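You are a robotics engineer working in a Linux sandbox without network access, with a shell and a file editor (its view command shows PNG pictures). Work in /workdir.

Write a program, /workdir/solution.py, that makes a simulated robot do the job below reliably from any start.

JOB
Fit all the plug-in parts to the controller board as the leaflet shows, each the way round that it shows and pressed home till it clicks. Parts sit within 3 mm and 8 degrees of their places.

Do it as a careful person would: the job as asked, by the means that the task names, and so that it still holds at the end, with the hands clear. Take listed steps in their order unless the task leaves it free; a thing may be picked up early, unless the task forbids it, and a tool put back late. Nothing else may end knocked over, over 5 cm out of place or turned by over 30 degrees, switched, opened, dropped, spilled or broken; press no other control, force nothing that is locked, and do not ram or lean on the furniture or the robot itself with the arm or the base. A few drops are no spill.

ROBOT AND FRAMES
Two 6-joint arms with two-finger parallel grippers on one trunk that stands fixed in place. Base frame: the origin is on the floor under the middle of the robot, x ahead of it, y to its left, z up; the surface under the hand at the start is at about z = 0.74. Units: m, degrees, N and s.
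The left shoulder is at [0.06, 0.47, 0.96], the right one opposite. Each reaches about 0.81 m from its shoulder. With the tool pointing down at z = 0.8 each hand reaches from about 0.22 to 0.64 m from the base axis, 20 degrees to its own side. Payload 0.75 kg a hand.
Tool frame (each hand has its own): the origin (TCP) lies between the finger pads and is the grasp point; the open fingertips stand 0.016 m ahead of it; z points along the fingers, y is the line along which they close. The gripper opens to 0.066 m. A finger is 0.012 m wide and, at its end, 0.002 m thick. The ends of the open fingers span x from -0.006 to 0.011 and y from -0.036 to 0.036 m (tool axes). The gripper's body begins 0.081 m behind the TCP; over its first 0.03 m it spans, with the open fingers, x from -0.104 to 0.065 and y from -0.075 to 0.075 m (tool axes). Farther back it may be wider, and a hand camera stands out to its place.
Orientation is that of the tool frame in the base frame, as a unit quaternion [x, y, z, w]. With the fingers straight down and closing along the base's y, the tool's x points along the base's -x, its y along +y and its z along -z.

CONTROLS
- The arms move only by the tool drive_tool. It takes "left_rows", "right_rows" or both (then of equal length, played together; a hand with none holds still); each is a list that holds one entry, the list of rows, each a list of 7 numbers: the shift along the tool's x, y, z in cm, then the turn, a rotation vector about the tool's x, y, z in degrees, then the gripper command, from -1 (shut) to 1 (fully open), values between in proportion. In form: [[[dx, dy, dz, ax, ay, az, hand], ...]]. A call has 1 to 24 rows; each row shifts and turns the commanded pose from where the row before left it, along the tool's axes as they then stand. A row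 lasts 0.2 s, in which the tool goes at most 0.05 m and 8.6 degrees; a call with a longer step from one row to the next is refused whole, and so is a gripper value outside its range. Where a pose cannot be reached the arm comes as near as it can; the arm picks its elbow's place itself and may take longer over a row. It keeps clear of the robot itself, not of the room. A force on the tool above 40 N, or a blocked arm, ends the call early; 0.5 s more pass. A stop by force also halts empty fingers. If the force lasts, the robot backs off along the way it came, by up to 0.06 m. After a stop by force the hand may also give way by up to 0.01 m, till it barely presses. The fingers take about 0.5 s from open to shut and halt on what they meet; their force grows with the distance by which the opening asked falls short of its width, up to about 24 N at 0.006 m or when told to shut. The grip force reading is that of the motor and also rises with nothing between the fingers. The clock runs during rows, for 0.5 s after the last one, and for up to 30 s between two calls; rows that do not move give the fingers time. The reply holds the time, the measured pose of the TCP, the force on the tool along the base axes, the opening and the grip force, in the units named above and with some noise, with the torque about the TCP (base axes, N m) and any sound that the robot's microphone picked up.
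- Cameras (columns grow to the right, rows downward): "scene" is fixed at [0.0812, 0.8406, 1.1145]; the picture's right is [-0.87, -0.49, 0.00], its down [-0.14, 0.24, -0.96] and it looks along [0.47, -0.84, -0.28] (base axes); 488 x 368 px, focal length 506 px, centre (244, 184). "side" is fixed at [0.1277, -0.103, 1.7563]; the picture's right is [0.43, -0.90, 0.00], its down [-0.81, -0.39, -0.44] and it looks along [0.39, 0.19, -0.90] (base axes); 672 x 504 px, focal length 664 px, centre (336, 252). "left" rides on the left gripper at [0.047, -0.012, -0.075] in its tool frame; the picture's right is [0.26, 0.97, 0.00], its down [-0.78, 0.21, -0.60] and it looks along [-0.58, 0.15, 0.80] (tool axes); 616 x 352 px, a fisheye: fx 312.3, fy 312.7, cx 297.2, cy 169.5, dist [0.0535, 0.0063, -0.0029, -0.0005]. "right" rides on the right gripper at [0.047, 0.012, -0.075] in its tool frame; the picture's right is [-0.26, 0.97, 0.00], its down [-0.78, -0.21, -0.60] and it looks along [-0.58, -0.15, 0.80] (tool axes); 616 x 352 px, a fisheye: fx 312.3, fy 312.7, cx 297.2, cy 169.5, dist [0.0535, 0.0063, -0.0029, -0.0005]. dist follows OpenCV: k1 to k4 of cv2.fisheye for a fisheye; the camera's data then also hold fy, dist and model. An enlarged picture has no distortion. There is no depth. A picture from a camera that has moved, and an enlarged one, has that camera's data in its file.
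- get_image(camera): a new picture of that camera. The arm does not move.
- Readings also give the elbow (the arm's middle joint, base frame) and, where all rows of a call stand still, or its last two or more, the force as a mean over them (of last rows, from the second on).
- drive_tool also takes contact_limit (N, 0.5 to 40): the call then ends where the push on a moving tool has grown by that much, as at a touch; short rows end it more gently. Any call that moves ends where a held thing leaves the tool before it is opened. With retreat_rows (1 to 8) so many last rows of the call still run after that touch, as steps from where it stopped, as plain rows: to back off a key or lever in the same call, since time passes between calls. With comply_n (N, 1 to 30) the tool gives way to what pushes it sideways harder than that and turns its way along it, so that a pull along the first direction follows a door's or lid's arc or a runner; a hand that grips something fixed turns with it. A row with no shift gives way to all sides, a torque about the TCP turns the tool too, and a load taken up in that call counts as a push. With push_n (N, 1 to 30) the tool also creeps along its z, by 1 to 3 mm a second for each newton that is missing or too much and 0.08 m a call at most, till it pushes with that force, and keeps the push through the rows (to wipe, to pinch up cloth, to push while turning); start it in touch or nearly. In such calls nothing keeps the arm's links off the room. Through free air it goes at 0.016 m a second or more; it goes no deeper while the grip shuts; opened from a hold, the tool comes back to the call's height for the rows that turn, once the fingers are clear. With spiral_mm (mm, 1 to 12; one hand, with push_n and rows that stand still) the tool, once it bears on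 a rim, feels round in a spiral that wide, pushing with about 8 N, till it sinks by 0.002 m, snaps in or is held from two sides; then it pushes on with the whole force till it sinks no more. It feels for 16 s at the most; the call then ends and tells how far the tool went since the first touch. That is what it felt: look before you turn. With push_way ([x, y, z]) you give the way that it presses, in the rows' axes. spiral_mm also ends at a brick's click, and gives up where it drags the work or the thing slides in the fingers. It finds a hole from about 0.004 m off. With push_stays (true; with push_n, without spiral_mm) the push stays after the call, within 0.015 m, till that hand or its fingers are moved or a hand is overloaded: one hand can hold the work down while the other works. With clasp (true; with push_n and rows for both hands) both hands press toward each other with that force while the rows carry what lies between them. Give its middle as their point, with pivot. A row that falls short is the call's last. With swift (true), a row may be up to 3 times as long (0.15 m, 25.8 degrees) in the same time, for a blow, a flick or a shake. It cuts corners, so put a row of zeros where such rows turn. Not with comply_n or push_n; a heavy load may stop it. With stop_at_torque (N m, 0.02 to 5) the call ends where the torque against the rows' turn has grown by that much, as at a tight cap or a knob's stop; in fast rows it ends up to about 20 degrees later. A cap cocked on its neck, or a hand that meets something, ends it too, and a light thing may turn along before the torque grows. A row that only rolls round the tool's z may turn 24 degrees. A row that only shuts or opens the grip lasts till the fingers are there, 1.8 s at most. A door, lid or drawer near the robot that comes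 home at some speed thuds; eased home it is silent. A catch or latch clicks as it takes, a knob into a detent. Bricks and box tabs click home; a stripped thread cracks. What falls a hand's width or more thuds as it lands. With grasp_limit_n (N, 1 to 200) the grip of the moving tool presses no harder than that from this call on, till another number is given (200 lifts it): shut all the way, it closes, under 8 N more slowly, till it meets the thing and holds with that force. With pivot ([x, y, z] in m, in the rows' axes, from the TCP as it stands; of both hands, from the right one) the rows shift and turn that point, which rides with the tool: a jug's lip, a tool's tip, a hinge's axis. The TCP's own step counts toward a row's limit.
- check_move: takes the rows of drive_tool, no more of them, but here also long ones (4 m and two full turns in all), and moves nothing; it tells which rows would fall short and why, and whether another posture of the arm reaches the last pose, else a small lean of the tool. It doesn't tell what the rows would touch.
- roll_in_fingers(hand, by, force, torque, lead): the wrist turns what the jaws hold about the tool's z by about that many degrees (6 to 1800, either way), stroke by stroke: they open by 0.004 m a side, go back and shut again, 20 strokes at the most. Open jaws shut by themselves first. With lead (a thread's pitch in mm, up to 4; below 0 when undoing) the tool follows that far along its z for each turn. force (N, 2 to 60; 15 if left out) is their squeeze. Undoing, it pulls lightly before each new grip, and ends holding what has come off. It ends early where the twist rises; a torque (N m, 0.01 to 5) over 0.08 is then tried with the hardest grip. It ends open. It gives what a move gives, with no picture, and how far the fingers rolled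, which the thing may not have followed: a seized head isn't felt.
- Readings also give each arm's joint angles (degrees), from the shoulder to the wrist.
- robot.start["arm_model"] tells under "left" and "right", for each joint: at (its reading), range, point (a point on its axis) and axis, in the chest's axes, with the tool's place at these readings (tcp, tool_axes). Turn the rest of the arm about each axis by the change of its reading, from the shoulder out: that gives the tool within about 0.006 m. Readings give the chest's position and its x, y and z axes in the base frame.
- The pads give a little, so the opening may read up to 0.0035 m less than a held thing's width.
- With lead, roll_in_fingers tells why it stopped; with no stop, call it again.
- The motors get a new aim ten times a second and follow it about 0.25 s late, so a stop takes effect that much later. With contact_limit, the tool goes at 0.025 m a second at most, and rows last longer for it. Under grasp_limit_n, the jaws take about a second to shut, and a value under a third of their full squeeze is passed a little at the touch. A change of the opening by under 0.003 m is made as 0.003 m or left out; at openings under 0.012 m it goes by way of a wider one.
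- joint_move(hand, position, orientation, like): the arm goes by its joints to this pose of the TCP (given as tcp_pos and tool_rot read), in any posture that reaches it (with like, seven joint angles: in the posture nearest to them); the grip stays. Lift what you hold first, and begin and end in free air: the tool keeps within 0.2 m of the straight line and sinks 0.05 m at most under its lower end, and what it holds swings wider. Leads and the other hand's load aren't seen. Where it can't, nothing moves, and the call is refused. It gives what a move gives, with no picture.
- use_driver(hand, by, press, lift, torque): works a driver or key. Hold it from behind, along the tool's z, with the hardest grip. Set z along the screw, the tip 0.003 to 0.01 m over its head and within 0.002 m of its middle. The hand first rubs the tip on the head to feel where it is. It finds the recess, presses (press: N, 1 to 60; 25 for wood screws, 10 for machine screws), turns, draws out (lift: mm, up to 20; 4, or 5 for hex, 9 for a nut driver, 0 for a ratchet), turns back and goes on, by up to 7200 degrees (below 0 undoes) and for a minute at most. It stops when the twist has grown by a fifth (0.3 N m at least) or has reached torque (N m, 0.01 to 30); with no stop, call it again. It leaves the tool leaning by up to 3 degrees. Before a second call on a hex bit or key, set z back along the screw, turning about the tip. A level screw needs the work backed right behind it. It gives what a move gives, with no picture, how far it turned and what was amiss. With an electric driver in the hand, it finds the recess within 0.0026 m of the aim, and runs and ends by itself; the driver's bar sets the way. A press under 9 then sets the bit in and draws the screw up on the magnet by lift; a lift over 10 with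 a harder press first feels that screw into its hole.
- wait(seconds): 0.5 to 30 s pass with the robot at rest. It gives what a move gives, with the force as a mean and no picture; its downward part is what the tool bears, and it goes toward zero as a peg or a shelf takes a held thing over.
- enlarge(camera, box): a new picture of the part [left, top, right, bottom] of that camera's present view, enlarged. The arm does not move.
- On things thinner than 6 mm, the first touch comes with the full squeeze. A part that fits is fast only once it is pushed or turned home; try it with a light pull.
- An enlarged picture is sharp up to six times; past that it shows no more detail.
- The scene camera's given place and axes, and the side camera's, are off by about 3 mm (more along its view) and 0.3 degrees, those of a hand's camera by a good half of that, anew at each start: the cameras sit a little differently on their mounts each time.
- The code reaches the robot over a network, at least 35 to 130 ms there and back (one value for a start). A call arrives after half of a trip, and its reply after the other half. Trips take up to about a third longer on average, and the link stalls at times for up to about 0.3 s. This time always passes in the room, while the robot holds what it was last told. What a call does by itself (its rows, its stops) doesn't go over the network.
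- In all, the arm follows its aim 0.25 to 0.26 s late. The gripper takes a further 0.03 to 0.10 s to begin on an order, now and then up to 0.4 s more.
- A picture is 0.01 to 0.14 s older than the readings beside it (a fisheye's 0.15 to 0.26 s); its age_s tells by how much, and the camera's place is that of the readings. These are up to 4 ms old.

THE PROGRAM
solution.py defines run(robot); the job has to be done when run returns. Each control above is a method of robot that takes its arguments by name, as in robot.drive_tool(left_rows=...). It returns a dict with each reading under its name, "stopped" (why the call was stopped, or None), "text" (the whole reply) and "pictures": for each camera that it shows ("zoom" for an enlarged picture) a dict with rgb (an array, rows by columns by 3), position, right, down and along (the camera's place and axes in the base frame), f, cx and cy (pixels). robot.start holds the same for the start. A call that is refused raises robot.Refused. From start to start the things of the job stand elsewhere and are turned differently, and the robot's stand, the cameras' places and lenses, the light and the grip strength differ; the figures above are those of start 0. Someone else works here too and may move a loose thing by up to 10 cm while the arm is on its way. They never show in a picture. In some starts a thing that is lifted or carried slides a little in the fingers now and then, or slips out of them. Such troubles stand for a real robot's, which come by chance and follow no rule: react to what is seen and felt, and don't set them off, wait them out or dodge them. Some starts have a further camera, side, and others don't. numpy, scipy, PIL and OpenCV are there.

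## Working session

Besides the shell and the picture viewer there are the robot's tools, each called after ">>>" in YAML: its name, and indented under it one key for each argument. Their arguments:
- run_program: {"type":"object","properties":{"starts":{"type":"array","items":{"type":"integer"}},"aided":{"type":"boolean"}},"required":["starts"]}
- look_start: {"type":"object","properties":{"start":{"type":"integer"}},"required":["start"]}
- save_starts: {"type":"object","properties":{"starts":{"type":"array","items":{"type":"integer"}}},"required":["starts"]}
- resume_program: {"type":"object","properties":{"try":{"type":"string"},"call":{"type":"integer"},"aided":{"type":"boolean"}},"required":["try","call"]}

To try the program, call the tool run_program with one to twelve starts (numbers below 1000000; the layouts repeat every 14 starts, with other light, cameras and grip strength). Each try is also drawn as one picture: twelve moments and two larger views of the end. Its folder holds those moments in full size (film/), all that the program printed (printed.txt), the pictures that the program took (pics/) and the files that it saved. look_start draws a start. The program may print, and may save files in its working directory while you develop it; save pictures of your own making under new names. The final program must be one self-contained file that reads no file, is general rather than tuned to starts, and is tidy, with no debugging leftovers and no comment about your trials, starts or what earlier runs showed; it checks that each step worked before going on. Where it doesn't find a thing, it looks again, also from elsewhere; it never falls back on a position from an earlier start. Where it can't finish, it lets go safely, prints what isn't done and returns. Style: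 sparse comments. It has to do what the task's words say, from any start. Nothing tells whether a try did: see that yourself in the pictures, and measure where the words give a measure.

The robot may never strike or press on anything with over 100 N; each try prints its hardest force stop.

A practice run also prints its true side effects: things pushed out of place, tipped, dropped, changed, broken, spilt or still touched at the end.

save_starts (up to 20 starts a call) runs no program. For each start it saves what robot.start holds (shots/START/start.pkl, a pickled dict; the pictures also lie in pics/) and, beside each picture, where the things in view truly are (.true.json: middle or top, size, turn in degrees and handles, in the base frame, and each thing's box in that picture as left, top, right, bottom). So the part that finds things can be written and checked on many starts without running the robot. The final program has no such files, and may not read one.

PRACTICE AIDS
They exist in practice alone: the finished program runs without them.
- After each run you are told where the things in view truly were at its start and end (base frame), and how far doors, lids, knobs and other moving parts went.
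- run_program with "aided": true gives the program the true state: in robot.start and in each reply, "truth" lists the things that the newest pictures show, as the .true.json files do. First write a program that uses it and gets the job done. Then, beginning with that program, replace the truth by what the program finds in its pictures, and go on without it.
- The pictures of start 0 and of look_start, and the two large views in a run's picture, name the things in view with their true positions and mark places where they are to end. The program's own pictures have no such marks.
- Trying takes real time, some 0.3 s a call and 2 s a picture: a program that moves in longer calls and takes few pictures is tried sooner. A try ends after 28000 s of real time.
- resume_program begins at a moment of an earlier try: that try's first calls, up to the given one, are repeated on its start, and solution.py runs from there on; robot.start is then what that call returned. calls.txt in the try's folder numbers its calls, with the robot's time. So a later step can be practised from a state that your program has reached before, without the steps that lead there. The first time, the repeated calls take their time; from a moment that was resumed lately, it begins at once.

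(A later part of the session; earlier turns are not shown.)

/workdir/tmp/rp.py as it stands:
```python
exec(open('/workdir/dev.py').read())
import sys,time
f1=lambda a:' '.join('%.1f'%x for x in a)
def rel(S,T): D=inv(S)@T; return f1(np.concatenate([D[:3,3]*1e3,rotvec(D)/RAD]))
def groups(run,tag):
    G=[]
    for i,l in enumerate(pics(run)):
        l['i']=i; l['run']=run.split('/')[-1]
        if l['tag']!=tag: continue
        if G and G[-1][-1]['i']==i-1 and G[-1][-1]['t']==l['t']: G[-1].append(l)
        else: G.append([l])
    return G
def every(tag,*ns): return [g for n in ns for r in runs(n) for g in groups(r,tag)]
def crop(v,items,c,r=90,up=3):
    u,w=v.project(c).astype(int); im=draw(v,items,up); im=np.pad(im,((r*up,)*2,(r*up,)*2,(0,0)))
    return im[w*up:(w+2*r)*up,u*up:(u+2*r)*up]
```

```bash
cd /workdir && cat src/table.py src/search.py src/models.py
```

```text
# ---------------------------------------------------------------- what lies on the table

def plan_view(view, middle, cells, pitch, z):
    """The picture as if seen from above: grid points, their colours and which of them are seen."""
    steps = np.arange(-cells, cells) * pitch
    pts = np.stack(np.meshgrid(middle[0] + steps, middle[1] + steps, [z], indexing='ij'), -1)[:, :, 0]
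    uv = view.project(pts)
    level = int(np.clip(np.log2(view.f * pitch / np.linalg.norm(view.eye - middle)), 0, 3))
    return pts, view.sample(uv, level), view.inside(uv)


def board_guesses(view, middle):
    """Poses of the board whose colours, seen from above, match the picture best."""
    pitch, weights = 0.003, np.array([1, 1, 0.2], np.float32)
    pts, rgb, seen = plan_view(view, middle, 120, pitch, MAT_TOP + PCB / 1000)
    mat = PAINT_TINT[PAINT_NAMES.index('mat')]
    picture = np.where(seen[..., None], tint(rgb), mat) * weights
    x, y = combinations(*[np.arange(-46, 47) * pitch] * 2)
    depth = BOARD.hits(100 * Z, np.stack([x, y, 0 * x - 100], 1))
    model = (np.where(np.isfinite(depth.min(1))[:, None], PAINT_TINT[BOARD.paint[depth.argmin(1)]], mat) * weights).reshape(93, 93, 3)
    found = []
    for yaw in range(0, 360, 4):
        turned = cv2.warpAffine(model, cv2.getRotationMatrix2D((46, 46), yaw, 1), (93, 93), borderMode=cv2.BORDER_REPLICATE)
        _, score, _, (j, i) = cv2.minMaxLoc(cv2.matchTemplate(picture, turned, cv2.TM_CCOEFF_NORMED))
        found.append((score, frame(rz(yaw * RAD), [*pts[i + 46, j + 46, :2], MAT_TOP])))
    best = max(found, key=lambda f: f[0])[1]
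    return best, best @ frame(rz(np.pi))


def square(n):
    return np.ones((n, n), np.uint8)


def patches(mask):
    """The connected patches of a mask, as arrays of cells."""
    _, labels, stats, _ = cv2.connectedComponentsWithStats(mask.astype(np.uint8))
    return [np.argwhere(labels[i:i + h, j:j + w] == k) + [i, j] for k, (j, i, w, h, _) in enumerate(stats) if k]


def peaks(signs, least):
    cells = np.argwhere((signs == cv2.dilate(signs, square(17))) & (signs > least))
    return cells[np.argsort(-signs[tuple(cells.T)])]


def strays(view, kind, things):
    """Points over the board, the first of the things, whose colour suits that kind of part better than what should be there."""
    board = things[0][1]
    pts, rgb, seen = plan_view(view, apply(board, BOARD.middle), 100, 0.0014, MAT_TOP + 0.03)
    depth, paint = np.full(seen.shape, np.inf), np.full(seen.shape, PAINT_NAMES.index('mat'))
    for shape, T in things:
        hits = np.array([shape.hits(apply(inv(T), view.eye), rays) for rays in (pts - view.eye) @ T[:3, :3]])
        paint, depth = np.where(hits.min(2) < depth, shape.paint[hits.argmin(2)], paint), np.minimum(hits.min(2), depth)
    tints = tint(rgb)
    known = np.max([cv2.dilate(np.uint8(paint == p), square(3)) * likeness(tints, p) for p in np.unique(paint)], 0)
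    like = np.max([likeness(tints, p) for p in set(SHAPES[kind].paint[:None if kind in GREY_PARTS else 1])], 0)
    near = cv2.dilate(np.uint8(np.isfinite(depth)), square(31))
    signs = cv2.GaussianBlur(np.float32(near * seen * ramp(4 * (like - known))), (0, 0), 3)
    return [(signs[i, j], pts[i, j]) for i, j in peaks(signs, 0.2)]


GREY_PARTS = {'heat sink': (1, -0.3), 'regulator': (0.8, 0.9), 'knob': (-0.1, 1)}


class Chart:
    """The table from above, mm by mm, put together from the hands' pictures."""
    HUES = np.array([PAINT_NAMES.index(p) for p in (*DRIVER_PAINTS, 'teal', 'orange', 'green', 'pink', 'metal', 'wood', 'mat')])
    BLACK, GREY, PINK, WOOD, MAT, BARE = (PAINT_NAMES.index(p) for p in ('black', 'metal', 'pink', 'wood', 'mat', 'table'))

    def __init__(self, board):
        self.board = board
        self.tints = np.zeros((*Heights.CELLS, 3), np.float16)
        self.rough, self.merit = np.zeros((*Heights.CELLS, 2), np.float16), np.zeros(Heights.CELLS, np.float16)

    @staticmethod
    def points(cells):
        return np.concatenate([cells / 1000 + Heights.ORIGIN, np.full((len(cells), 1), MAT_TOP)], 1)

    def add(self, view, point, reach, anew=False):
        """Chart a picture where it has the best view so far or, anew, wherever it has a fair one."""
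        n = int(reach * 1000)
        i, j = np.clip(Heights.cells(point), n, Heights.CELLS - n)
        pts, rgb, seen = plan_view(view, self.points(np.array([[i, j]]))[0], n, 0.001, MAT_TOP)
        way = view.eye - pts
        seen &= ~BOARD_ROOM.hides(apply(inv(self.board), view.eye), apply(inv(self.board), pts.reshape(-1, 3))).reshape(seen.shape)
        tints = tint(rgb)
        steep = np.minimum(np.abs(np.stack(np.gradient(tints[..., 2]), -1)), 0.2)
        rough = cv2.blur(steep * cv2.erode(seen.astype(np.uint8), square(5))[..., None], (5, 5))
        merit = seen * way[..., 2] ** 2 / dot(way, way) ** 1.25
        window = np.s_[i - n:i + n, j - n:j + n]
        use = seen & (units(way)[..., 2] > 0.55) if anew else merit > self.merit[window]
        for layer, values in ((self.tints, tints), (self.rough, rough), (self.merit, merit)):
            layer[window][use] = values[use]

    @staticmethod
    def shadow(seen):
        """The cells that a sighted part covers in its last picture."""
        hull, view = apply(seen.pose, SHAPES[seen.kind].hull), seen.views[-1]
        pts = view.ground(view.project(np.concatenate([hull + 0.004 * way for way in (X, Y, -X, -Y)])), MAT_TOP)
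        return cv2.fillConvexPoly(np.zeros(Heights.CELLS, np.uint8), cv2.convexHull(np.stack(Heights.cells(pts)[::-1], 1)), 1) > 0

    def ground_at(self, point):
        return min(self.ground[Heights.cells(point)], MAT_TOP)

    def hue_off(self, paint):
        return np.hypot(*np.moveaxis(self.tints[..., :2] - PAINT_TINT[paint, :2], -1, 0))

    def lay_out(self):
        """Find the mat, and the leaflet that leans behind it."""
        plain = cv2.morphologyEx(((self.hue_off(self.MAT) < 0.06) & (self.merit > 0)).astype(np.uint8), cv2.MORPH_OPEN, square(15))
        cells = [p for p in patches(plain) if len(p) > 8000]
        if not cells:
            raise Setback('the mat was not found')
        centre, size, angle = cv2.minAreaRect(np.concatenate(cells))
        quarter = round(angle / 90)
        self.mat = frame(rz((angle - 90 * quarter) * RAD), self.points(np.array([centre]))[0])
        self.half = np.roll(size, quarter) / 2000 + 0.004
        self.slab = Solid([box(0, 0, -12, *(self.half * 2000), -1, 'mat')])
        x, y = self.half[0] + np.arange(8, 100) / 1000, np.arange(-360, 360) / 1000
        strip = Heights.cells(apply(self.mat, np.stack(combinations(x, y, 0.0), 1)).reshape(len(x), -1, 3))
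        light = np.float32(self.tints[strip][..., 2])
        row = np.median((light[4:] - light[:-4])[:, 210:-210], axis=1).argmax()
        printed = np.float32(self.rough[strip][row:row + 45].max(2) > 0.025).mean(0)
        starts = y[:-429]
        start = starts[np.argmax(np.convolve(np.minimum(printed, 0.12), np.ones(430) / 430, 'valid') - 2 * (starts + 0.215) ** 2)]
        self.leaflet = x[row] + 0.006, min(start, -0.215) - 0.01, max(start, -0.215) + 0.44
        i, j = np.indices(Heights.CELLS, np.float32) / 1000
        x, y = (np.float32(k[0]) * i + np.float32(k[1]) * j + np.float32(k @ [*Heights.ORIGIN, 0, 1]) for k in inv(self.mat)[:2])
        self.beyond = np.maximum(np.abs(x) - self.half[0], np.abs(y) - self.half[1]).astype(np.float16)
        behind = x - self.leaflet[0]
        wide = np.maximum(self.leaflet[1] - y, y - self.leaflet[2])
        self.ground = np.where(self.beyond < 0, MAT_TOP, TABLE + np.clip(1.9 * behind, 0, 0.27) * (wide < 0)).astype(np.float32)
        self.open = ((behind < -0.009) | (wide > 0.2 * behind)) & (np.abs(x + 0.05) < 0.27) & (np.abs(y) < 0.53)
        self.ends = np.abs(y) - self.half[1] > np.abs(x) - self.half[0]
        self.label = (np.abs(x + self.half[0] - 0.016) < 0.014) & (np.abs(y) < 0.086)

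    def sort_out(self):
        """Tell what stands out from the ground: cloths, and small things by their paints."""
        on_mat, rim = self.beyond < -0.007, np.abs(self.beyond - 0.001) < 0.008
        light, tinted = self.tints[..., 2], self.hue_off(self.BARE)
        rough = np.where(rim, np.where(self.ends, self.rough[..., 0], self.rough[..., 1]) > 0.026,
                         np.hypot(self.rough[..., 0], self.rough[..., 1]) > 0.052)
        self.cloth = np.zeros(Heights.CELLS, np.uint8)
        for cells in patches(cv2.morphologyEx(np.uint8(self.open & (self.beyond > 0.004) & (tinted > 0.2)), cv2.MORPH_OPEN, square(5))):
            self.cloth[tuple(cells.T)] = len(cells) > 2200
        self.cloth = cv2.morphologyEx(self.cloth, cv2.MORPH_CLOSE, square(21))
        odd = np.where(on_mat, self.hue_off(self.MAT) > 0.1, tinted > 0.12) | rough | (light < 4.2)
        odd &= self.open & (self.merit > 0) & (cv2.dilate(self.cloth, square(9)) == 0)
        far = self.tints[odd][:, None, :2] - PAINT_TINT[self.HUES, :2]
        paint = self.HUES[dot(far, far).argmin(1)]
        dark = light[odd] < 4.45
        grey = np.isin(paint, (self.GREY, self.WOOD, self.MAT))
        paint[grey] = np.where(((rim > rough) | self.label)[odd] & ~dark, self.BARE, np.where(dark, self.BLACK, self.GREY))[grey]
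        self.paint = np.full(Heights.CELLS, self.BARE, np.uint8)
        self.paint[odd] = paint
        self.paint[cv2.morphologyEx(np.uint8(self.paint != self.BARE), cv2.MORPH_OPEN, square(3)) == 0] = self.BARE

    def spots(self, kind):
        """Where a part of that kind may lie, with the strength of the signs, best first."""
        weights = np.zeros(len(PAINTS), np.float32)
        if kind in GREY_PARTS:
            weights[self.HUES] = -1.2
            weights[[self.GREY, self.BLACK]] = GREY_PARTS[kind]
        else:
            far = PAINT_TINT[self.HUES[:7], :2] - PAINT_TINT[SHAPES[kind].paint[0], :2]
            weights[self.HUES[:7]] = np.exp(-dot(far, far) / 0.28 ** 2)
            weights[self.BLACK] = -0.5 if 'fuse' in kind else 0.2
        signs = cv2.GaussianBlur(weights[self.paint], (0, 0), 300 * min(SHAPES[kind].size.max(), 0.03))
        cells = peaks(signs, 0.04)
        points = self.points(cells)
        points[:, 2] = np.minimum(self.ground[tuple(cells.T)], MAT_TOP) + 0.007
        return list(zip(signs[tuple(cells.T)], points))

    def heights(self, daring=0, without=False):
        """Ground, cloths and loose things; these as big as they may be (0), as they likely are (1), or as they surely are (2)."""
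        things = np.uint8((self.paint != self.BARE) > without) | (self.paint == self.PINK)
        things = cv2.morphologyEx(cv2.morphologyEx(things, cv2.MORPH_CLOSE, square(3)), cv2.MORPH_OPEN, square(7))
        dome = np.minimum(0.0015 * cv2.distanceTransform(self.cloth, cv2.DIST_L2, 3), 0.08)
        return Heights(self.ground + dome + cv2.erode(things, square((3, 5, 9)[daring])) * np.float32((0.02, 0.0095, 0.005)[daring]))


# ---------------------------------------------------------------- finding a part's pose from scratch

def facing(d):
    """Camera axes that look along d."""
    right = unit(np.cross(d, Z if abs(d[2]) < 0.9 else X))
    return np.stack([right, np.cross(d, right), d], 1)


def paint_odds(tints, paint):
    ground = np.max([likeness(tints, PAINT_NAMES.index(n)) for n in ('mat', 'table', 'wood')], 0)
    like = likeness(tints, paint)
    return like / (like + 0.7 * ground + 0.1)


def body_points(shape, eye, pitch):
    """Seen surface points with their paints, and points of a ring around the silhouette."""
    R = facing(unit(shape.middle - eye))
    n = int((np.linalg.norm(shape.size) * 0.55 + 0.003) / pitch)
    grid = np.stack(np.meshgrid(np.arange(-n, n + 1), np.arange(-n, n + 1)), -1) * pitch
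    pts = (shape.middle + grid @ R[:, :2].T).reshape(-1, 3)
    depth = shape.hits(eye, pts - eye)
    first, hit = depth.argmin(1), np.isfinite(depth.min(1))
    mask = hit.reshape(grid.shape[:2]).astype(np.uint8)
    away = cv2.distanceTransform(1 - mask, cv2.DIST_L2, 3).ravel() * pitch
    ring = (away > 0.0013) & (away < 0.0013 + 1.3 * pitch)
    return eye + (pts[hit] - eye) * depth.min(1)[hit, None], shape.paint[first[hit]], pts[ring]


class Finder:
    """Outlines of a shape from all sides, to be tried against a picture."""
    SIDES, TURNS, SCALE, SIZE, RANGE = 260, 30, 1500, 144, 0.13

    def __init__(self, shape):
        self.shape = shape
        self.paints = sorted(set(shape.paint))
        self.main = shape.paint[0]
        rng = np.random.default_rng(0)
        index, axes = [], []
        for i in range(self.SIDES):
            h = 1 - (2 * i + 1) / self.SIDES
            R = facing(np.array([np.sqrt(1 - h * h) * np.cos(i * 2.39996), np.sqrt(1 - h * h) * np.sin(i * 2.39996), h]))
            eye = shape.middle - self.RANGE * R[:, 2]

            def flat(p):
                c = (p - eye) @ R
                return (c[:, 0] + 1j * c[:, 1]) / c[:, 2] * self.RANGE * self.SCALE

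            o = shape.outline(eye, 0.0012)
            pick = self.choose(o['weight'], 72)
            edge = flat(o['pts'][pick])
            run = flat(o['pts'][pick] + 1e-4 * units(shape.e1 - shape.e0)[o['e'][pick]]) - edge
            body, paint, ring = body_points(shape, eye, 0.0013)
            pick = rng.permutation(len(body))[np.arange(44) % len(body)]
            ring = ring[self.choose(np.ones(len(ring)), 24)]
            spots = np.concatenate([edge, flat(body[pick]), flat(ring)])
            for k in range(self.TURNS):
                a = 2 * np.pi * k / self.TURNS
                layer = np.concatenate([np.round((np.angle(run) + a + np.pi / 2) / np.pi * 8) % 8,
                                        8 + np.searchsorted(self.paints, paint[pick]), np.full(24, 8 + len(self.paints))])
                z = spots * np.exp(1j * a) + (1 + 1j) * self.SIZE / 2
                index.append(((layer * self.SIZE + np.round(z.imag)) * self.SIZE + np.round(z.real)).astype(np.int32))
                axes.append(rz(a) @ R.T)
        self.index, self.axes = np.array(index), np.array(axes, np.float32)
        self.nearest = KDTree(self.axes.reshape(-1, 9))

    @staticmethod
    def choose(weights, n):
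        total = np.cumsum(weights)
        return np.searchsorted(total, (np.arange(n) + 0.5) / n * total[-1])

    def guesses(self, view, point, axes):
        """The score and the middle of a part near the point, for each of these orientations."""
        eye = view.eye
        R = facing(unit(point - eye))
        grid = (np.stack(np.meshgrid(np.arange(self.SIZE), np.arange(self.SIZE)), -1) - self.SIZE / 2) / self.SCALE
        uv = view.project(point + grid @ R[:, :2].T)
        level = int(np.clip(np.log2(view.f / np.linalg.norm(point - eye) / self.SCALE), 0, 3))
        rgb = view.sample(uv, level)
        seen = view.inside(uv)
        gx, gy = cv2.Sobel(rgb, -1, 1, 0) / 4, cv2.Sobel(rgb, -1, 0, 1) / 4
        xx, xy, yy = dot(gx, gx), dot(gx, gy), dot(gy, gy)
        jump = (xx + yy) / (rgb.mean(2) + 50) ** 2
        jump, angle = seen * jump / (jump + 0.15 ** 2), 0.5 * np.arctan2(2 * xy, xx - yy)
        layers = [cv2.GaussianBlur(cv2.dilate((jump * np.cos(angle - k * np.pi / 8) ** 8).astype(np.float32),
                                              np.ones((3, 3))), (0, 0), 0.8) for k in range(8)]
        tints = tint(rgb)
        layers += [np.where(seen, paint_odds(tints, p), 0.4) for p in self.paints]
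        layers.append(1 - layers[8 + self.paints.index(self.main)])
        flat = (np.clip(layers, 0, 1) * 255).astype(np.uint8).ravel()
        moves = np.array([(x, y) for x in range(-12, 13, 2) for y in range(-12, 13, 2) if x * x + y * y <= 150])
        table = np.stack([np.roll(flat, -(y * self.SIZE + x)) for x, y in moves], 1)
        score = np.concatenate([table[self.index[k:k + 500]].sum(1, dtype=np.uint16) for k in range(0, len(self.index), 500)])
        score = score[self.nearest.query((R.T @ axes).reshape(-1, 9))[1]]
        return score.max(1) / 255 / self.index.shape[1], point + moves[score.argmax(1)] / self.SCALE @ R[:, :2].T


finder_of = lru_cache(2)(lambda kind: Finder(SHAPES[kind]))


def colour_match(view, shape, T, others):
    """How well the paints of the shape at T agree with the picture, inside and around it, and over what area (mm2)."""
    body, paint, ring = body_points(shape, apply(inv(T), view.eye), 0.001)
    body, ring = apply(T, body), apply(T, ring)
    uv, around = view.project(body), view.project(ring)
    ok, free = view.inside(uv) & in_sight(view.eye, body, others), view.inside(around) & in_sight(view.eye, ring, others)
    if ok.sum() < 10 or free.sum() < 5:
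        return 0.0, 1
    inner = np.maximum(paint_odds(tint(view.sample(uv[ok][None], 1)[0]), paint[ok]), 0.45 * (paint[ok] == METAL)).mean()
    leak = paint_odds(tint(view.sample(around[free][None], 1)[0]), shape.paint[0]).mean()
    return inner - 0.6 * leak, ok.sum()


LEVEL = np.diag([.004, .004, .0005, .3 * RAD, .3 * RAD, 12 * RAD])


def across(ray, shift, turn):
    """A spread for one picture, which tells little about depth."""
    spread = loose(shift, turn)
    spread[:3, :3] = facing(unit(ray)) * [shift, shift, 1e-4]
    return spread


class Sighting:
    """A part's pose as some pictures show it; score tells how well it fits, evidence how much of them it explains."""

    def __init__(self, views, kind, T, spread, others=(), levels=(3, 2, 2, 1, 1), count=160):
        self.views, self.kind, self.others, self.spread = views, kind, others, spread
        self.pose, self.edges, length, _ = fit_pose(views, SHAPES[kind], T, spread, levels, others, count)
        colours, areas = np.transpose([colour_match(view, SHAPES[kind], self.pose, others) for view in views])
        self.score = self.edges + 0.5 * np.average(colours, weights=areas)
        self.evidence = (self.edges - 0.2) * length + 0.15 * (colours - 0.35) @ areas
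        self.evidence += 0.12 * abs(self.evidence) * (spread is LEVEL)

    @property
    def middle(self):
        return apply(self.pose, SHAPES[self.kind].middle)

    def refined(self):
        return Sighting(self.views, self.kind, self.pose, self.spread, self.others, (1, 1, 0), 400)

    def unless(self, rival, margin):
        return rival if rival.evidence > self.evidence + margin else self

    def or_turned(self, margin=0.0):
        """This sighting, or the part another way round if that explains more."""
        shape = SHAPES[self.kind]
        turns = [R for R in Rotation.create_group('O').as_matrix() if np.abs(np.log(np.abs(R) @ shape.bulk / shape.bulk)).max() < 0.29]
        tried = [Sighting(self.views, self.kind, self.pose @ frame(R, shape.centre - R @ shape.centre), self.spread, self.others, (2, 2, 1))
                 for R in turns if np.trace(R) < 2.9]
        return self.unless(best_of(tried, 2), margin)


def best_of(sightings, n):
    return max((s.refined() for s in sorted(sightings, key=lambda s: -s.evidence)[:n]), key=lambda s: s.evidence)


def unlike(axes, ranking, n):
    """The n best orientations that differ clearly from each other, a half turn aside."""
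    used = []
    while len(used) < n:
        used.append(ranking.argmax())
        alike = (axes * axes[used[-1]]).sum(1)
        ranking = np.where(np.abs(alike[:, 0] + alike[:, 1]) + alike[:, 2] > 1 + 2 * np.cos(22 * RAD), -1, ranking)
    return used


def locate(views, kind, point, floor, others=()):
    """The best pose of any for a part that lies near the point, level on a floor of that height or any other way."""
    shape, finder = SHAPES[kind], finder_of(kind)
    eyes = np.array([view.eye for view in views])
    axes = facing(unit(point - eyes[0])) @ finder.axes
    scores, middles = map(np.array, zip(*(finder.guesses(view, point, axes) for view in views)))
    rays, tried = units(middles - eyes[:, None]), []

    def attempt(R, middle, spread):
        tried.append(Sighting(views, kind, frame(R, middle - R @ shape.middle), spread, others, (2, 2, 1, 1)))

    level, upright = np.abs(axes[:, 2]).max(1) > np.cos(11 * RAD), axes[:, 2, 2] > 0.5
    for i in unlike(axes, scores.sum(0) * (level & upright), 2) + unlike(axes, scores.sum(0) * (level & ~upright), 4):
        k = np.abs(axes[i, 2]).argmax()
        R = rot(rotvec(axes[i]))
        R = rot(cross(R[:, k] * np.sign(R[2, k]), Z)) @ R
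        spots = eyes + rays[:, i] * ((floor + ((shape.middle - shape.hull) @ R[2]).max() - eyes[:, 2]) / rays[:, i, 2])[:, None]
        for spot in spots if np.ptp(spots, axis=0).max() > 0.003 else [spots.mean(0)]:
            attempt(R, spot, LEVEL)
    for i in unlike(axes, scores.sum(0), 4):
        across = np.eye(3) - rays[:, i, :, None] * rays[:, i, None]
        attempt(rot(rotvec(axes[i])), np.linalg.solve(across.sum(0) + 1e-3 * np.eye(3), dot(across, eyes[:, None]).sum(0) + 1e-3 * point),
                loose(0.004, 12))
    return best_of(tried, 4).or_turned()


# ---------------------------------------------------------------- the parts and the board (mm)

def pin_rows(n, length):
    solids = []
    for x in (9.5, -9.5):
        solids.append(box(x, 0, 6, 3.35, length, 9.5, 'black', 0.2, 0.7))
        solids += [box(x, (k - (n - 1) / 2) * 2.54, 0, 0.8, 0.8, 6, 'gold', 0, 0.25) for k in range(n)]
    return solids


def crosswise(solids):
    return [((a[1], a[0], a[2]), (b[1], b[0], b[2]), *rest) for a, b, *rest in solids]


def driver_solids(paint):
    return [box(0, 0, 9.5, 23, 30, 11.1, paint, 0.25), box(0, -2.05, 11.1, 8.9, 13.9, 13.6, 'black', 0.25),
            disc(0, 11.05, 11.1, 5.3, 14.6, 'white', 0.25)] + pin_rows(11, 27.8)


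DRIVER_PAINTS = ('red', 'purple', 'blue', 'yellow')
SOLIDS = {paint + ' driver': driver_solids(paint) for paint in DRIVER_PAINTS}
SOLIDS.update({
    'heat sink': [box(0, 0, 1.8, 14, 14, 4.8, 'metal', 0.15)] + [box(x, 0, 0, 2, 14, 1.8, 'metal', 0.15) for x in (6, -6)] +
                 [box(k * 3.18, 0, 4.8, 1.28, 14, 16.7, 'metal', 0.15) for k in range(-2, 3)],
    'processor': [box(0, 0, 9.5, 51, 23, 11.1, 'teal', 0.25), box(2.95, 0, 11.1, 9.85, 9.8, 12.3, 'black', 0.25),
                  box(-22.55, 0, 11.1, 7.4, 7.8, 14.5, 'metal', 0.4), box(16, 0, 11.1, 4.1, 4.1, 13.1, 'white', 0.25)] +
                 crosswise(pin_rows(19, 48.4)),
    'regulator': [box(0, 0, 9.5, 23, 25, 11.1, 'white', 0.25), box(0, -3.7, 11.1, 10.6, 11, 17.4, 'black', 1.2),
                  disc(0, 7.65, 11.1, 6.6, 18.5, 'metal', 0.5)] + pin_rows(9, 22.7),
    'relay': [box(0, 0, 7, 22, 16, 29, 'orange', 0.9)] + [box(x, 0, 0, 0.8, 9.4, 7, 'metal', 0.1, 0.6) for x in (7.5, -7.5)],
    'plug': [box(0, 0, 7, 22, 12, 21, 'green', 0.8), box(0, 0, 0, 19.6, 7.5, 7.8, 'green', 0.8)] +
            [box((k - 1.5) * 5.08, y, 11.1, 3, 0.04, 15.1, 'black') for k in range(4) for y in (6.02, -6.02)] +
            [disc((k - 1.5) * 5.08, 0, 21, 3.4, 21.04, 'metal') for k in range(4)],
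    'knob': [disc(0, 0, 0, 18, 15.8, 'black', 0.5), disc(0, 0, -0.04, 6.4, 0, 'hole', 0, 2)],
    'stand': [box(0, 0, 0, 30, 16, 9, 'pink', 0.3), box(0, 0, 9, 16, 2.1, 9.04, 'black')],
})
SOLIDS.update({paint + ' fuse': [box(0, 0, 7, 19, 5, 19.2, paint, 0.7)] +
               [box(x, 0, 0, 5.6, 0.7, 7, 'metal', 0.1, 0.6) for x in (4.6, -4.6)] for paint in ('red', 'blue')})
PCB = 21.6


def board_solids():
    def patch(x, y, sx, sy, paint, layer=1):
        return [box(x, y, PCB, sx, sy, PCB + 0.02 * layer, paint)]

    def socket(x, y, sx, sy, top, slot, paint='black', inside='black', weight=2):
        return [box(x, y, PCB, sx, sy, top, paint, 0.2), box(x, y, top, *slot, top + 0.04, inside, 0, weight)]

    solids = [box(0, 0, 0, 230, 155, 11.2, 'slate', 0.8, 0.3), box(0, 0, PCB - 1.6, 210, 135, PCB, 'pcb', 0.2)]
    for k, paint in enumerate(DRIVER_PAINTS):
        x = -80 + 40 * k
        solids += patch(x, 6, 29.2, 35.3, paint) + [disc(x, 17.26, PCB, 6.2, PCB + 0.04, 'white')]
        solids += socket(x, 53, 23.2, 11.3, 31.5, (20, 7.9), 'green', 'pcb', 1)
        for s in (9.5, -9.5):
            solids += socket(x + s, 6, 4.16, 29.5, 30.05, (1.4, 26.7))
    solids += patch(-66, -43, 58.1, 29.1, 'teal') + patch(-98.5, -43, 6.2, 9.3, 'white')
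    solids += patch(-2, -43, 29.3, 30.4, 'white') + patch(-2, -47, 11, 11, 'black', 2) + [disc(-2, -35.5, PCB, 6.5, PCB + 0.04, 'grey')]
    for s in (1, -1):
        solids += socket(-66, -43 + s * 9.5, 49.85, 4.16, 30.05, (46.9, 1.4))
        solids += socket(-2 + s * 9.5, -43, 4.16, 24.4, 30.05, (1.4, 21.7))
        solids += socket(84 + s * 7.5, -43, 9.4, 17.4, 32.5, (1.6, 9.5))
    for y, paint in ((50, 'red'), (10, 'blue')):
        solids += patch(84, y, 30.2, 16.3, paint) + socket(84, y, 21, 7.4, 31.5, (14.7, 1.4))
    return solids + [box(42, -43, PCB, 13.9, 13.9, 28.6, 'metal', 0.4), disc(42, -43, 28.6, 6, 40.6, 'metal', 0.6)]


SHAPES = {kind: Shape(solids) for kind, solids in SOLIDS.items()}
BOARD = Shape(board_solids())
BOARD_ROOM = Solid([box(0, 0, 0, 236, 161, 13, 'slate'), box(0, 0, 0, 214, 139, 24, 'pcb'), box(0, 0, 0, 200, 126, 55, 'pcb')])
MAT_TOP, TABLE = 0.752, 0.74


class Place:
    """Where a part goes: its pose on the board (mm), how deep it goes in, and the point to press it home by."""

    def __init__(self, kind, x, y, z, depth, top, turns=(0,), under=None):
        self.kind, self.depth, self.top, self.under = kind, depth / 1000, np.array(top) / 1000, under
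        self.seat, self.turns = frame(None, np.array([x, y, z]) / 1000), frame(rz(np.array(turns) * RAD))
        self.play = np.array([0.00048, 0.0011 if under else 0.00048])
        self.filled = self.clicked = self.done = False
        self.failures, self.regrips, self.pokes, self.trouble = 0, 0, 0, 'not begun'

    def nearest(self, pose, like):
        """Of the poses that look the same as this one, the nearest to the other."""
        if self.kind == 'knob':
            R = pose[:3, :3].T @ like[:3, :3]
            return pose @ frame(rz(np.arctan2(R[1, 0] - R[0, 1], R[0, 0] + R[1, 1])))
        return min(pose @ self.turns, key=lambda T: gap(T, like)[1])


def leaflet_places():
    """The places in the leaflet's order."""
    either = (0, 180)
    drivers = [Place(paint + ' driver', -80 + 40 * k, 6, 24.05, 6, (0, -0.5, 13.6)) for k, paint in enumerate(DRIVER_PAINTS)]
    return [*drivers,
            *(Place('heat sink', -80 + 40 * k, 3.95, 35.85, 1.8, (0, 0, 16.7), either, drivers[k]) for k in range(4)),
            Place('processor', -66, -43, 24.05, 6, (1.5, 0, 12.3)),
            Place('regulator', -2, -43, 24.05, 6, (0, -2, 17.4)),
            *(Place(paint + ' fuse', 84, y, 24.5, 7, (0, 0, 19.2), either) for paint, y in (('red', 50), ('blue', 10))),
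            Place('relay', 84, -43, 25.5, 7, (0, 0, 29), either),
            *(Place('plug', -80 + 40 * k, 53, 24.5, 7, (0, 0, 21), either) for k in range(4)),
            Place('knob', 42, -43, 28.4, 12.2, (0, 0, 15.8), range(0, 360, 20))]
```

```bash
cd /workdir && cat tmp/l2.sh; cat tmp/sm.sh; cat tmp/ms.py; cat tmp/ch.py; cat exp/devlog.py; ls runs | tail -14; df -h /workdir | tail -1
```

```text
#!/bin/bash
# l2.sh run from to [max] [exclude]
/workdir/tmp/lg.sh $1 $2 $3 100000 "  down|view|slip|stops so far: [0-9]+$|${5:-^$}" | sed -E 's/ to [-0-9. ]+bias/ b/; s/ rot [-0-9. ]+sh/ sh/; s/ up [-0-9. ]+q/ q/; s/ w [0-9.]+$//; s/-0\.0/0/g; s/ 0\.0/ 0/g; s/^ *([0-9]+)\.[0-9]/\1/' | awk '{$1=$1};1' | cut -c1-135 | head -${4:-80}
#!/bin/bash
# sm.sh NNN: summary per start
for r in /workdir/runs/$1_*; do echo "== ${r##*/} $(grep -E '^ *[0-9.]+ (WALL|END)' $r/out.txt | cut -c8-48 | tr '\n' ' ')"
awk '/SETBACK/{sub(/.*SETBACK /,""); s=s "," substr($0,1,22)} /RESULT/{k=$3; d=($0~/ done /)?"":"FAIL "; match($0,/regrip [0-9]+/); rg=substr($0,RSTART+7,RLENGTH-7); match($0,/pokes [0-9]+/); pk=substr($0,RSTART+6,RLENGTH-6); match($0,/sim [0-9]+/); sm=substr($0,RSTART+4,RLENGTH-4); c=($0~/clicked True/)?"":"nc "; if (d!=""||s!="") printf("\n  %s@%d %s%s%ss r%s p%s%s\n",k,$1,d,c,sm,rg,pk,s); else printf("%s:%s%s%s%s ",k,c,sm,rg>0?"r"rg:"",pk>0?"p"pk:""); s=""} /FELL|thud|Traceback|OVERTIME|UNSEEN/{s=s "," $2 $3 $4} END{print s}' $r/out.txt | grep -v '^$' | cut -c1-${2:-230}; done
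exec(open('/workdir/dev.py').read())
import sys
# ms.py cols scale run:idx,idx run:idx ...
ims=[]
for a in sys.argv[3:]:
    r,I=a.split(':'); P=pics(r if '_' in r else '0*_start'+r) if '_' in r else pics(sorted(glob.glob('/workdir/runs/*_start'+r))[-1])
    for i in eval('np.r_['+I+']'):
        l=P[i]; v=lview(l); ims.append(label(draw(v,[(BOARD if k=='board' else SHAPES[k],T) for k,T in l['items'] if k]),'%s %d %s %s'%(r[-3:],i,l['tag'],' '.join('%.2f'%x if isinstance(x,float) else str(x) for x in l['notes'])[:36])))
sheet(ims,int(sys.argv[1]),'/workdir/tmp/a.png',float(sys.argv[2]))
exec(open('/workdir/tmp/rp.py').read())
def chart_of(r):
    S=[l for l in pics(r) if l['tag']=='survey'][:18]
    c=Chart(S[0]['board'])
    for l in S: c.add(lview(l),l['point'],0.2)
    c.lay_out(); c.sort_out(); return c
def rgb_of(t):
    t=t.astype(np.float32); m=np.exp(t[...,2]); a=t[...,0]*m/0.707; b=t[...,1]*m/0.408; s=3*(m-22)
    B=(s-b)/3; return np.clip(np.stack([(s-B+a)/2,(s-B-a)/2,B],-1),0,255).astype(np.uint8)
def show(c):
    im=np.ascontiguousarray(rgb_of(c.tints)); pal=np.array([p[0] for p in PAINTS.values()],np.uint8)
    p=pal[c.paint]; p[c.paint==c.BARE]=255; p[c.paint==c.GREY]=(255,0,255); p[c.cloth>0]=(200,255,255); p[~c.open]=(230,230,200)
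    for x in (im,p): x[np.abs(c.beyond.astype(np.float32))<0.001]=(255,0,0)
    return [np.ascontiguousarray(x[150:760,130:1300][::-1,::-1]) for x in (im,p)]
if __name__=='__main__':
    ims=[]
    for r in [sorted(glob.glob('/workdir/runs/*_start'+a))[-1] for a in sys.argv[1:]]:
        c=chart_of(r); print(r[-3:],f1(c.mat[:3,3]*1e3),'%.1f'%(np.arctan2(c.mat[1,0],c.mat[0,0])/RAD),f1(c.half*1e3),f1(np.array(c.leaflet)*1e3)); ims+=show(c)[1:]; [print('   ',k,' '.join('%.2f(%d,%d)'%(g,*(p[:2]*1e3)) for g,p in c.spots(k)[:n])) for k,n in (('heat sink',9),('regulator',3),('knob',3),('yellow driver',2))]
    im=np.concatenate([np.concatenate(ims[k:k+2],1) for k in range(0,len(ims),2)],0)
    cv2.imwrite('/workdir/tmp/a.png',cv2.resize(im,None,fx=0.68,fy=0.68,interpolation=cv2.INTER_AREA)[...,::-1])


import pickle, time, traceback, os
np.set_printoptions(precision=2, suppress=True, linewidth=200)
LOG, OUT, NOW = [], open('out.txt', 'w', buffering=1), [0.0]
NAME = {id(BOARD): 'board', **{id(s): k for k, s in SHAPES.items()}}
f1 = lambda a: ' '.join('%.1f' % x for x in a)
def out(*a): OUT.write('%6.1f ' % NOW[0] + ' '.join('%.2f' % x if isinstance(x, (float, np.floating)) else str(x) for x in a) + '\n')
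def rel(S, T): D = inv(S) @ T; return f1(np.concatenate([D[:3, 3] * 1e3, rotvec(D) / RAD]))
def dump(d):
    with open('log.pk', 'ab') as f: pickle.dump(d, f)
def trace(tag, view, items=(), *notes, **more):
    NOW.append(0); out('#%d' % (len(NOW) - 2), tag, view.arm.name, *notes)
    rgb = np.clip(view.raw + 0.5, 0, 255).astype(np.uint8)
    dump(dict(kind='pic', balanced=1, tag=tag, jpg=cv2.imencode('.jpg', rgb, [1, 95])[1], f=view.f, c=view.centre, pose=view.pose.copy(), tool=view.arm.pose,
              width=view.arm.width, arm=view.arm.name, items=[(NAME.get(id(s)), T) for s, T in items], t=NOW[0], notes=notes, **more))
_read = Arm.read
def _r(s, reply):
    _read(s, reply); NOW[0] = reply['time']
    if reply.get('stopped') or reply.get('heard'): out('!!', s.name, reply.get('heard'), (reply.get('stopped') or '')[:150])
    extra = ' | '.join(l for l in reply['text'].split('\n') if l and 'joints allow' not in l and not l.startswith(('time', 'left_', 'right_', 'chest', 'heard', 'truth')))
    if extra and not reply.get('stopped') and extra[:25] not in TEXTS[-1:]: TEXTS.append(extra[:25]); out('TEXT', s.name, extra[:300])
TEXTS = []
Arm.read = _r
_vinit = View.__init__
def _v(s, rgb, *a): _vinit(s, rgb, *a); s.raw = rgb
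View.__init__ = _v
note = out
def _radial(s, v):
    o = unit((s.goal - s.arm.chain.shoulder) * (X + Y)); return np.array([o, np.cross(Z, o), Z]) @ np.array(v) * 1e3
Press.radial = _radial
_trace = trace
def trace(tag, views, *a, **k):
    for v in views if isinstance(views, list) else [views]: _trace(tag, v, *a, **k)
import resource, ctypes
ctypes.CDLL('libc.so.6').mallopt(-3, 1 << 20); ctypes.CDLL('libc.so.6').mallopt(-1, 1 << 21)
MB = lambda: resource.getrusage(resource.RUSAGE_SELF).ru_maxrss // 1024
_run = run
def run(robot):
    try: _run(robot)
    except Exception: out(traceback.format_exc()); print(traceback.format_exc()[-600:])
    out('END cpu', time.process_time(), 'MB', MB())
Job.PATIENCE = 6
WALL, T0, LIMIT = {}, time.time(), 150 * 60
class Overtime(BaseException): pass
_call = Arm.call
def _c(s, control, **k):
    if time.time() - T0 > LIMIT: raise Overtime()
    t, t0 = time.time(), NOW[0]
    r = _call(s, control, **k)
    w = WALL.setdefault(control, [0, 0.0]); w[0] += 1; w[1] += time.time() - t
    return r
Arm.call = _c
_survey = Workplace.survey
def _s(s, *a):
    p = getattr(s, 'place', None)
    if p is not None:
        p.surveys = getattr(p, 'surveys', 0) + 1
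        if p.surveys > 1: raise Missing('dev: not found')
    out('SURVEY'); _survey(s, *a)
Workplace.survey = _s
_fill = Job.fill
def _f(s, place):
    t, w = NOW[0], time.time()
    place.rounds = getattr(place, 'rounds', 0) + 1
    if place.rounds > 1 and not place.filled: return
    _fill(s, place)
    out('RESULT', s.places.index(place), place.kind, 'done' if place.done else 'FAILED ' + place.trouble, 'clicked', place.clicked, 'fail', place.failures, 'regrip', place.regrips, 'pokes', place.pokes, 'sim', int(NOW[0] - t), 'wall', int(time.time() - w))
Job.fill = _f
_run2 = run
def run(robot):
    try: _run2(robot)
    except Overtime: out('OVERTIME')
    out('WALL', int(time.time() - T0), {k: (n, int(t)) for k, (n, t) in WALL.items()})
032_start309
032_start312
032_start315
032_start319
033_start308
033_start310
033_start311
033_start313
033_start316
033_start318
033_start320
033_start321
033_start326
033_start333
/dev/vda        252G  7.9G   74G  10% /
```

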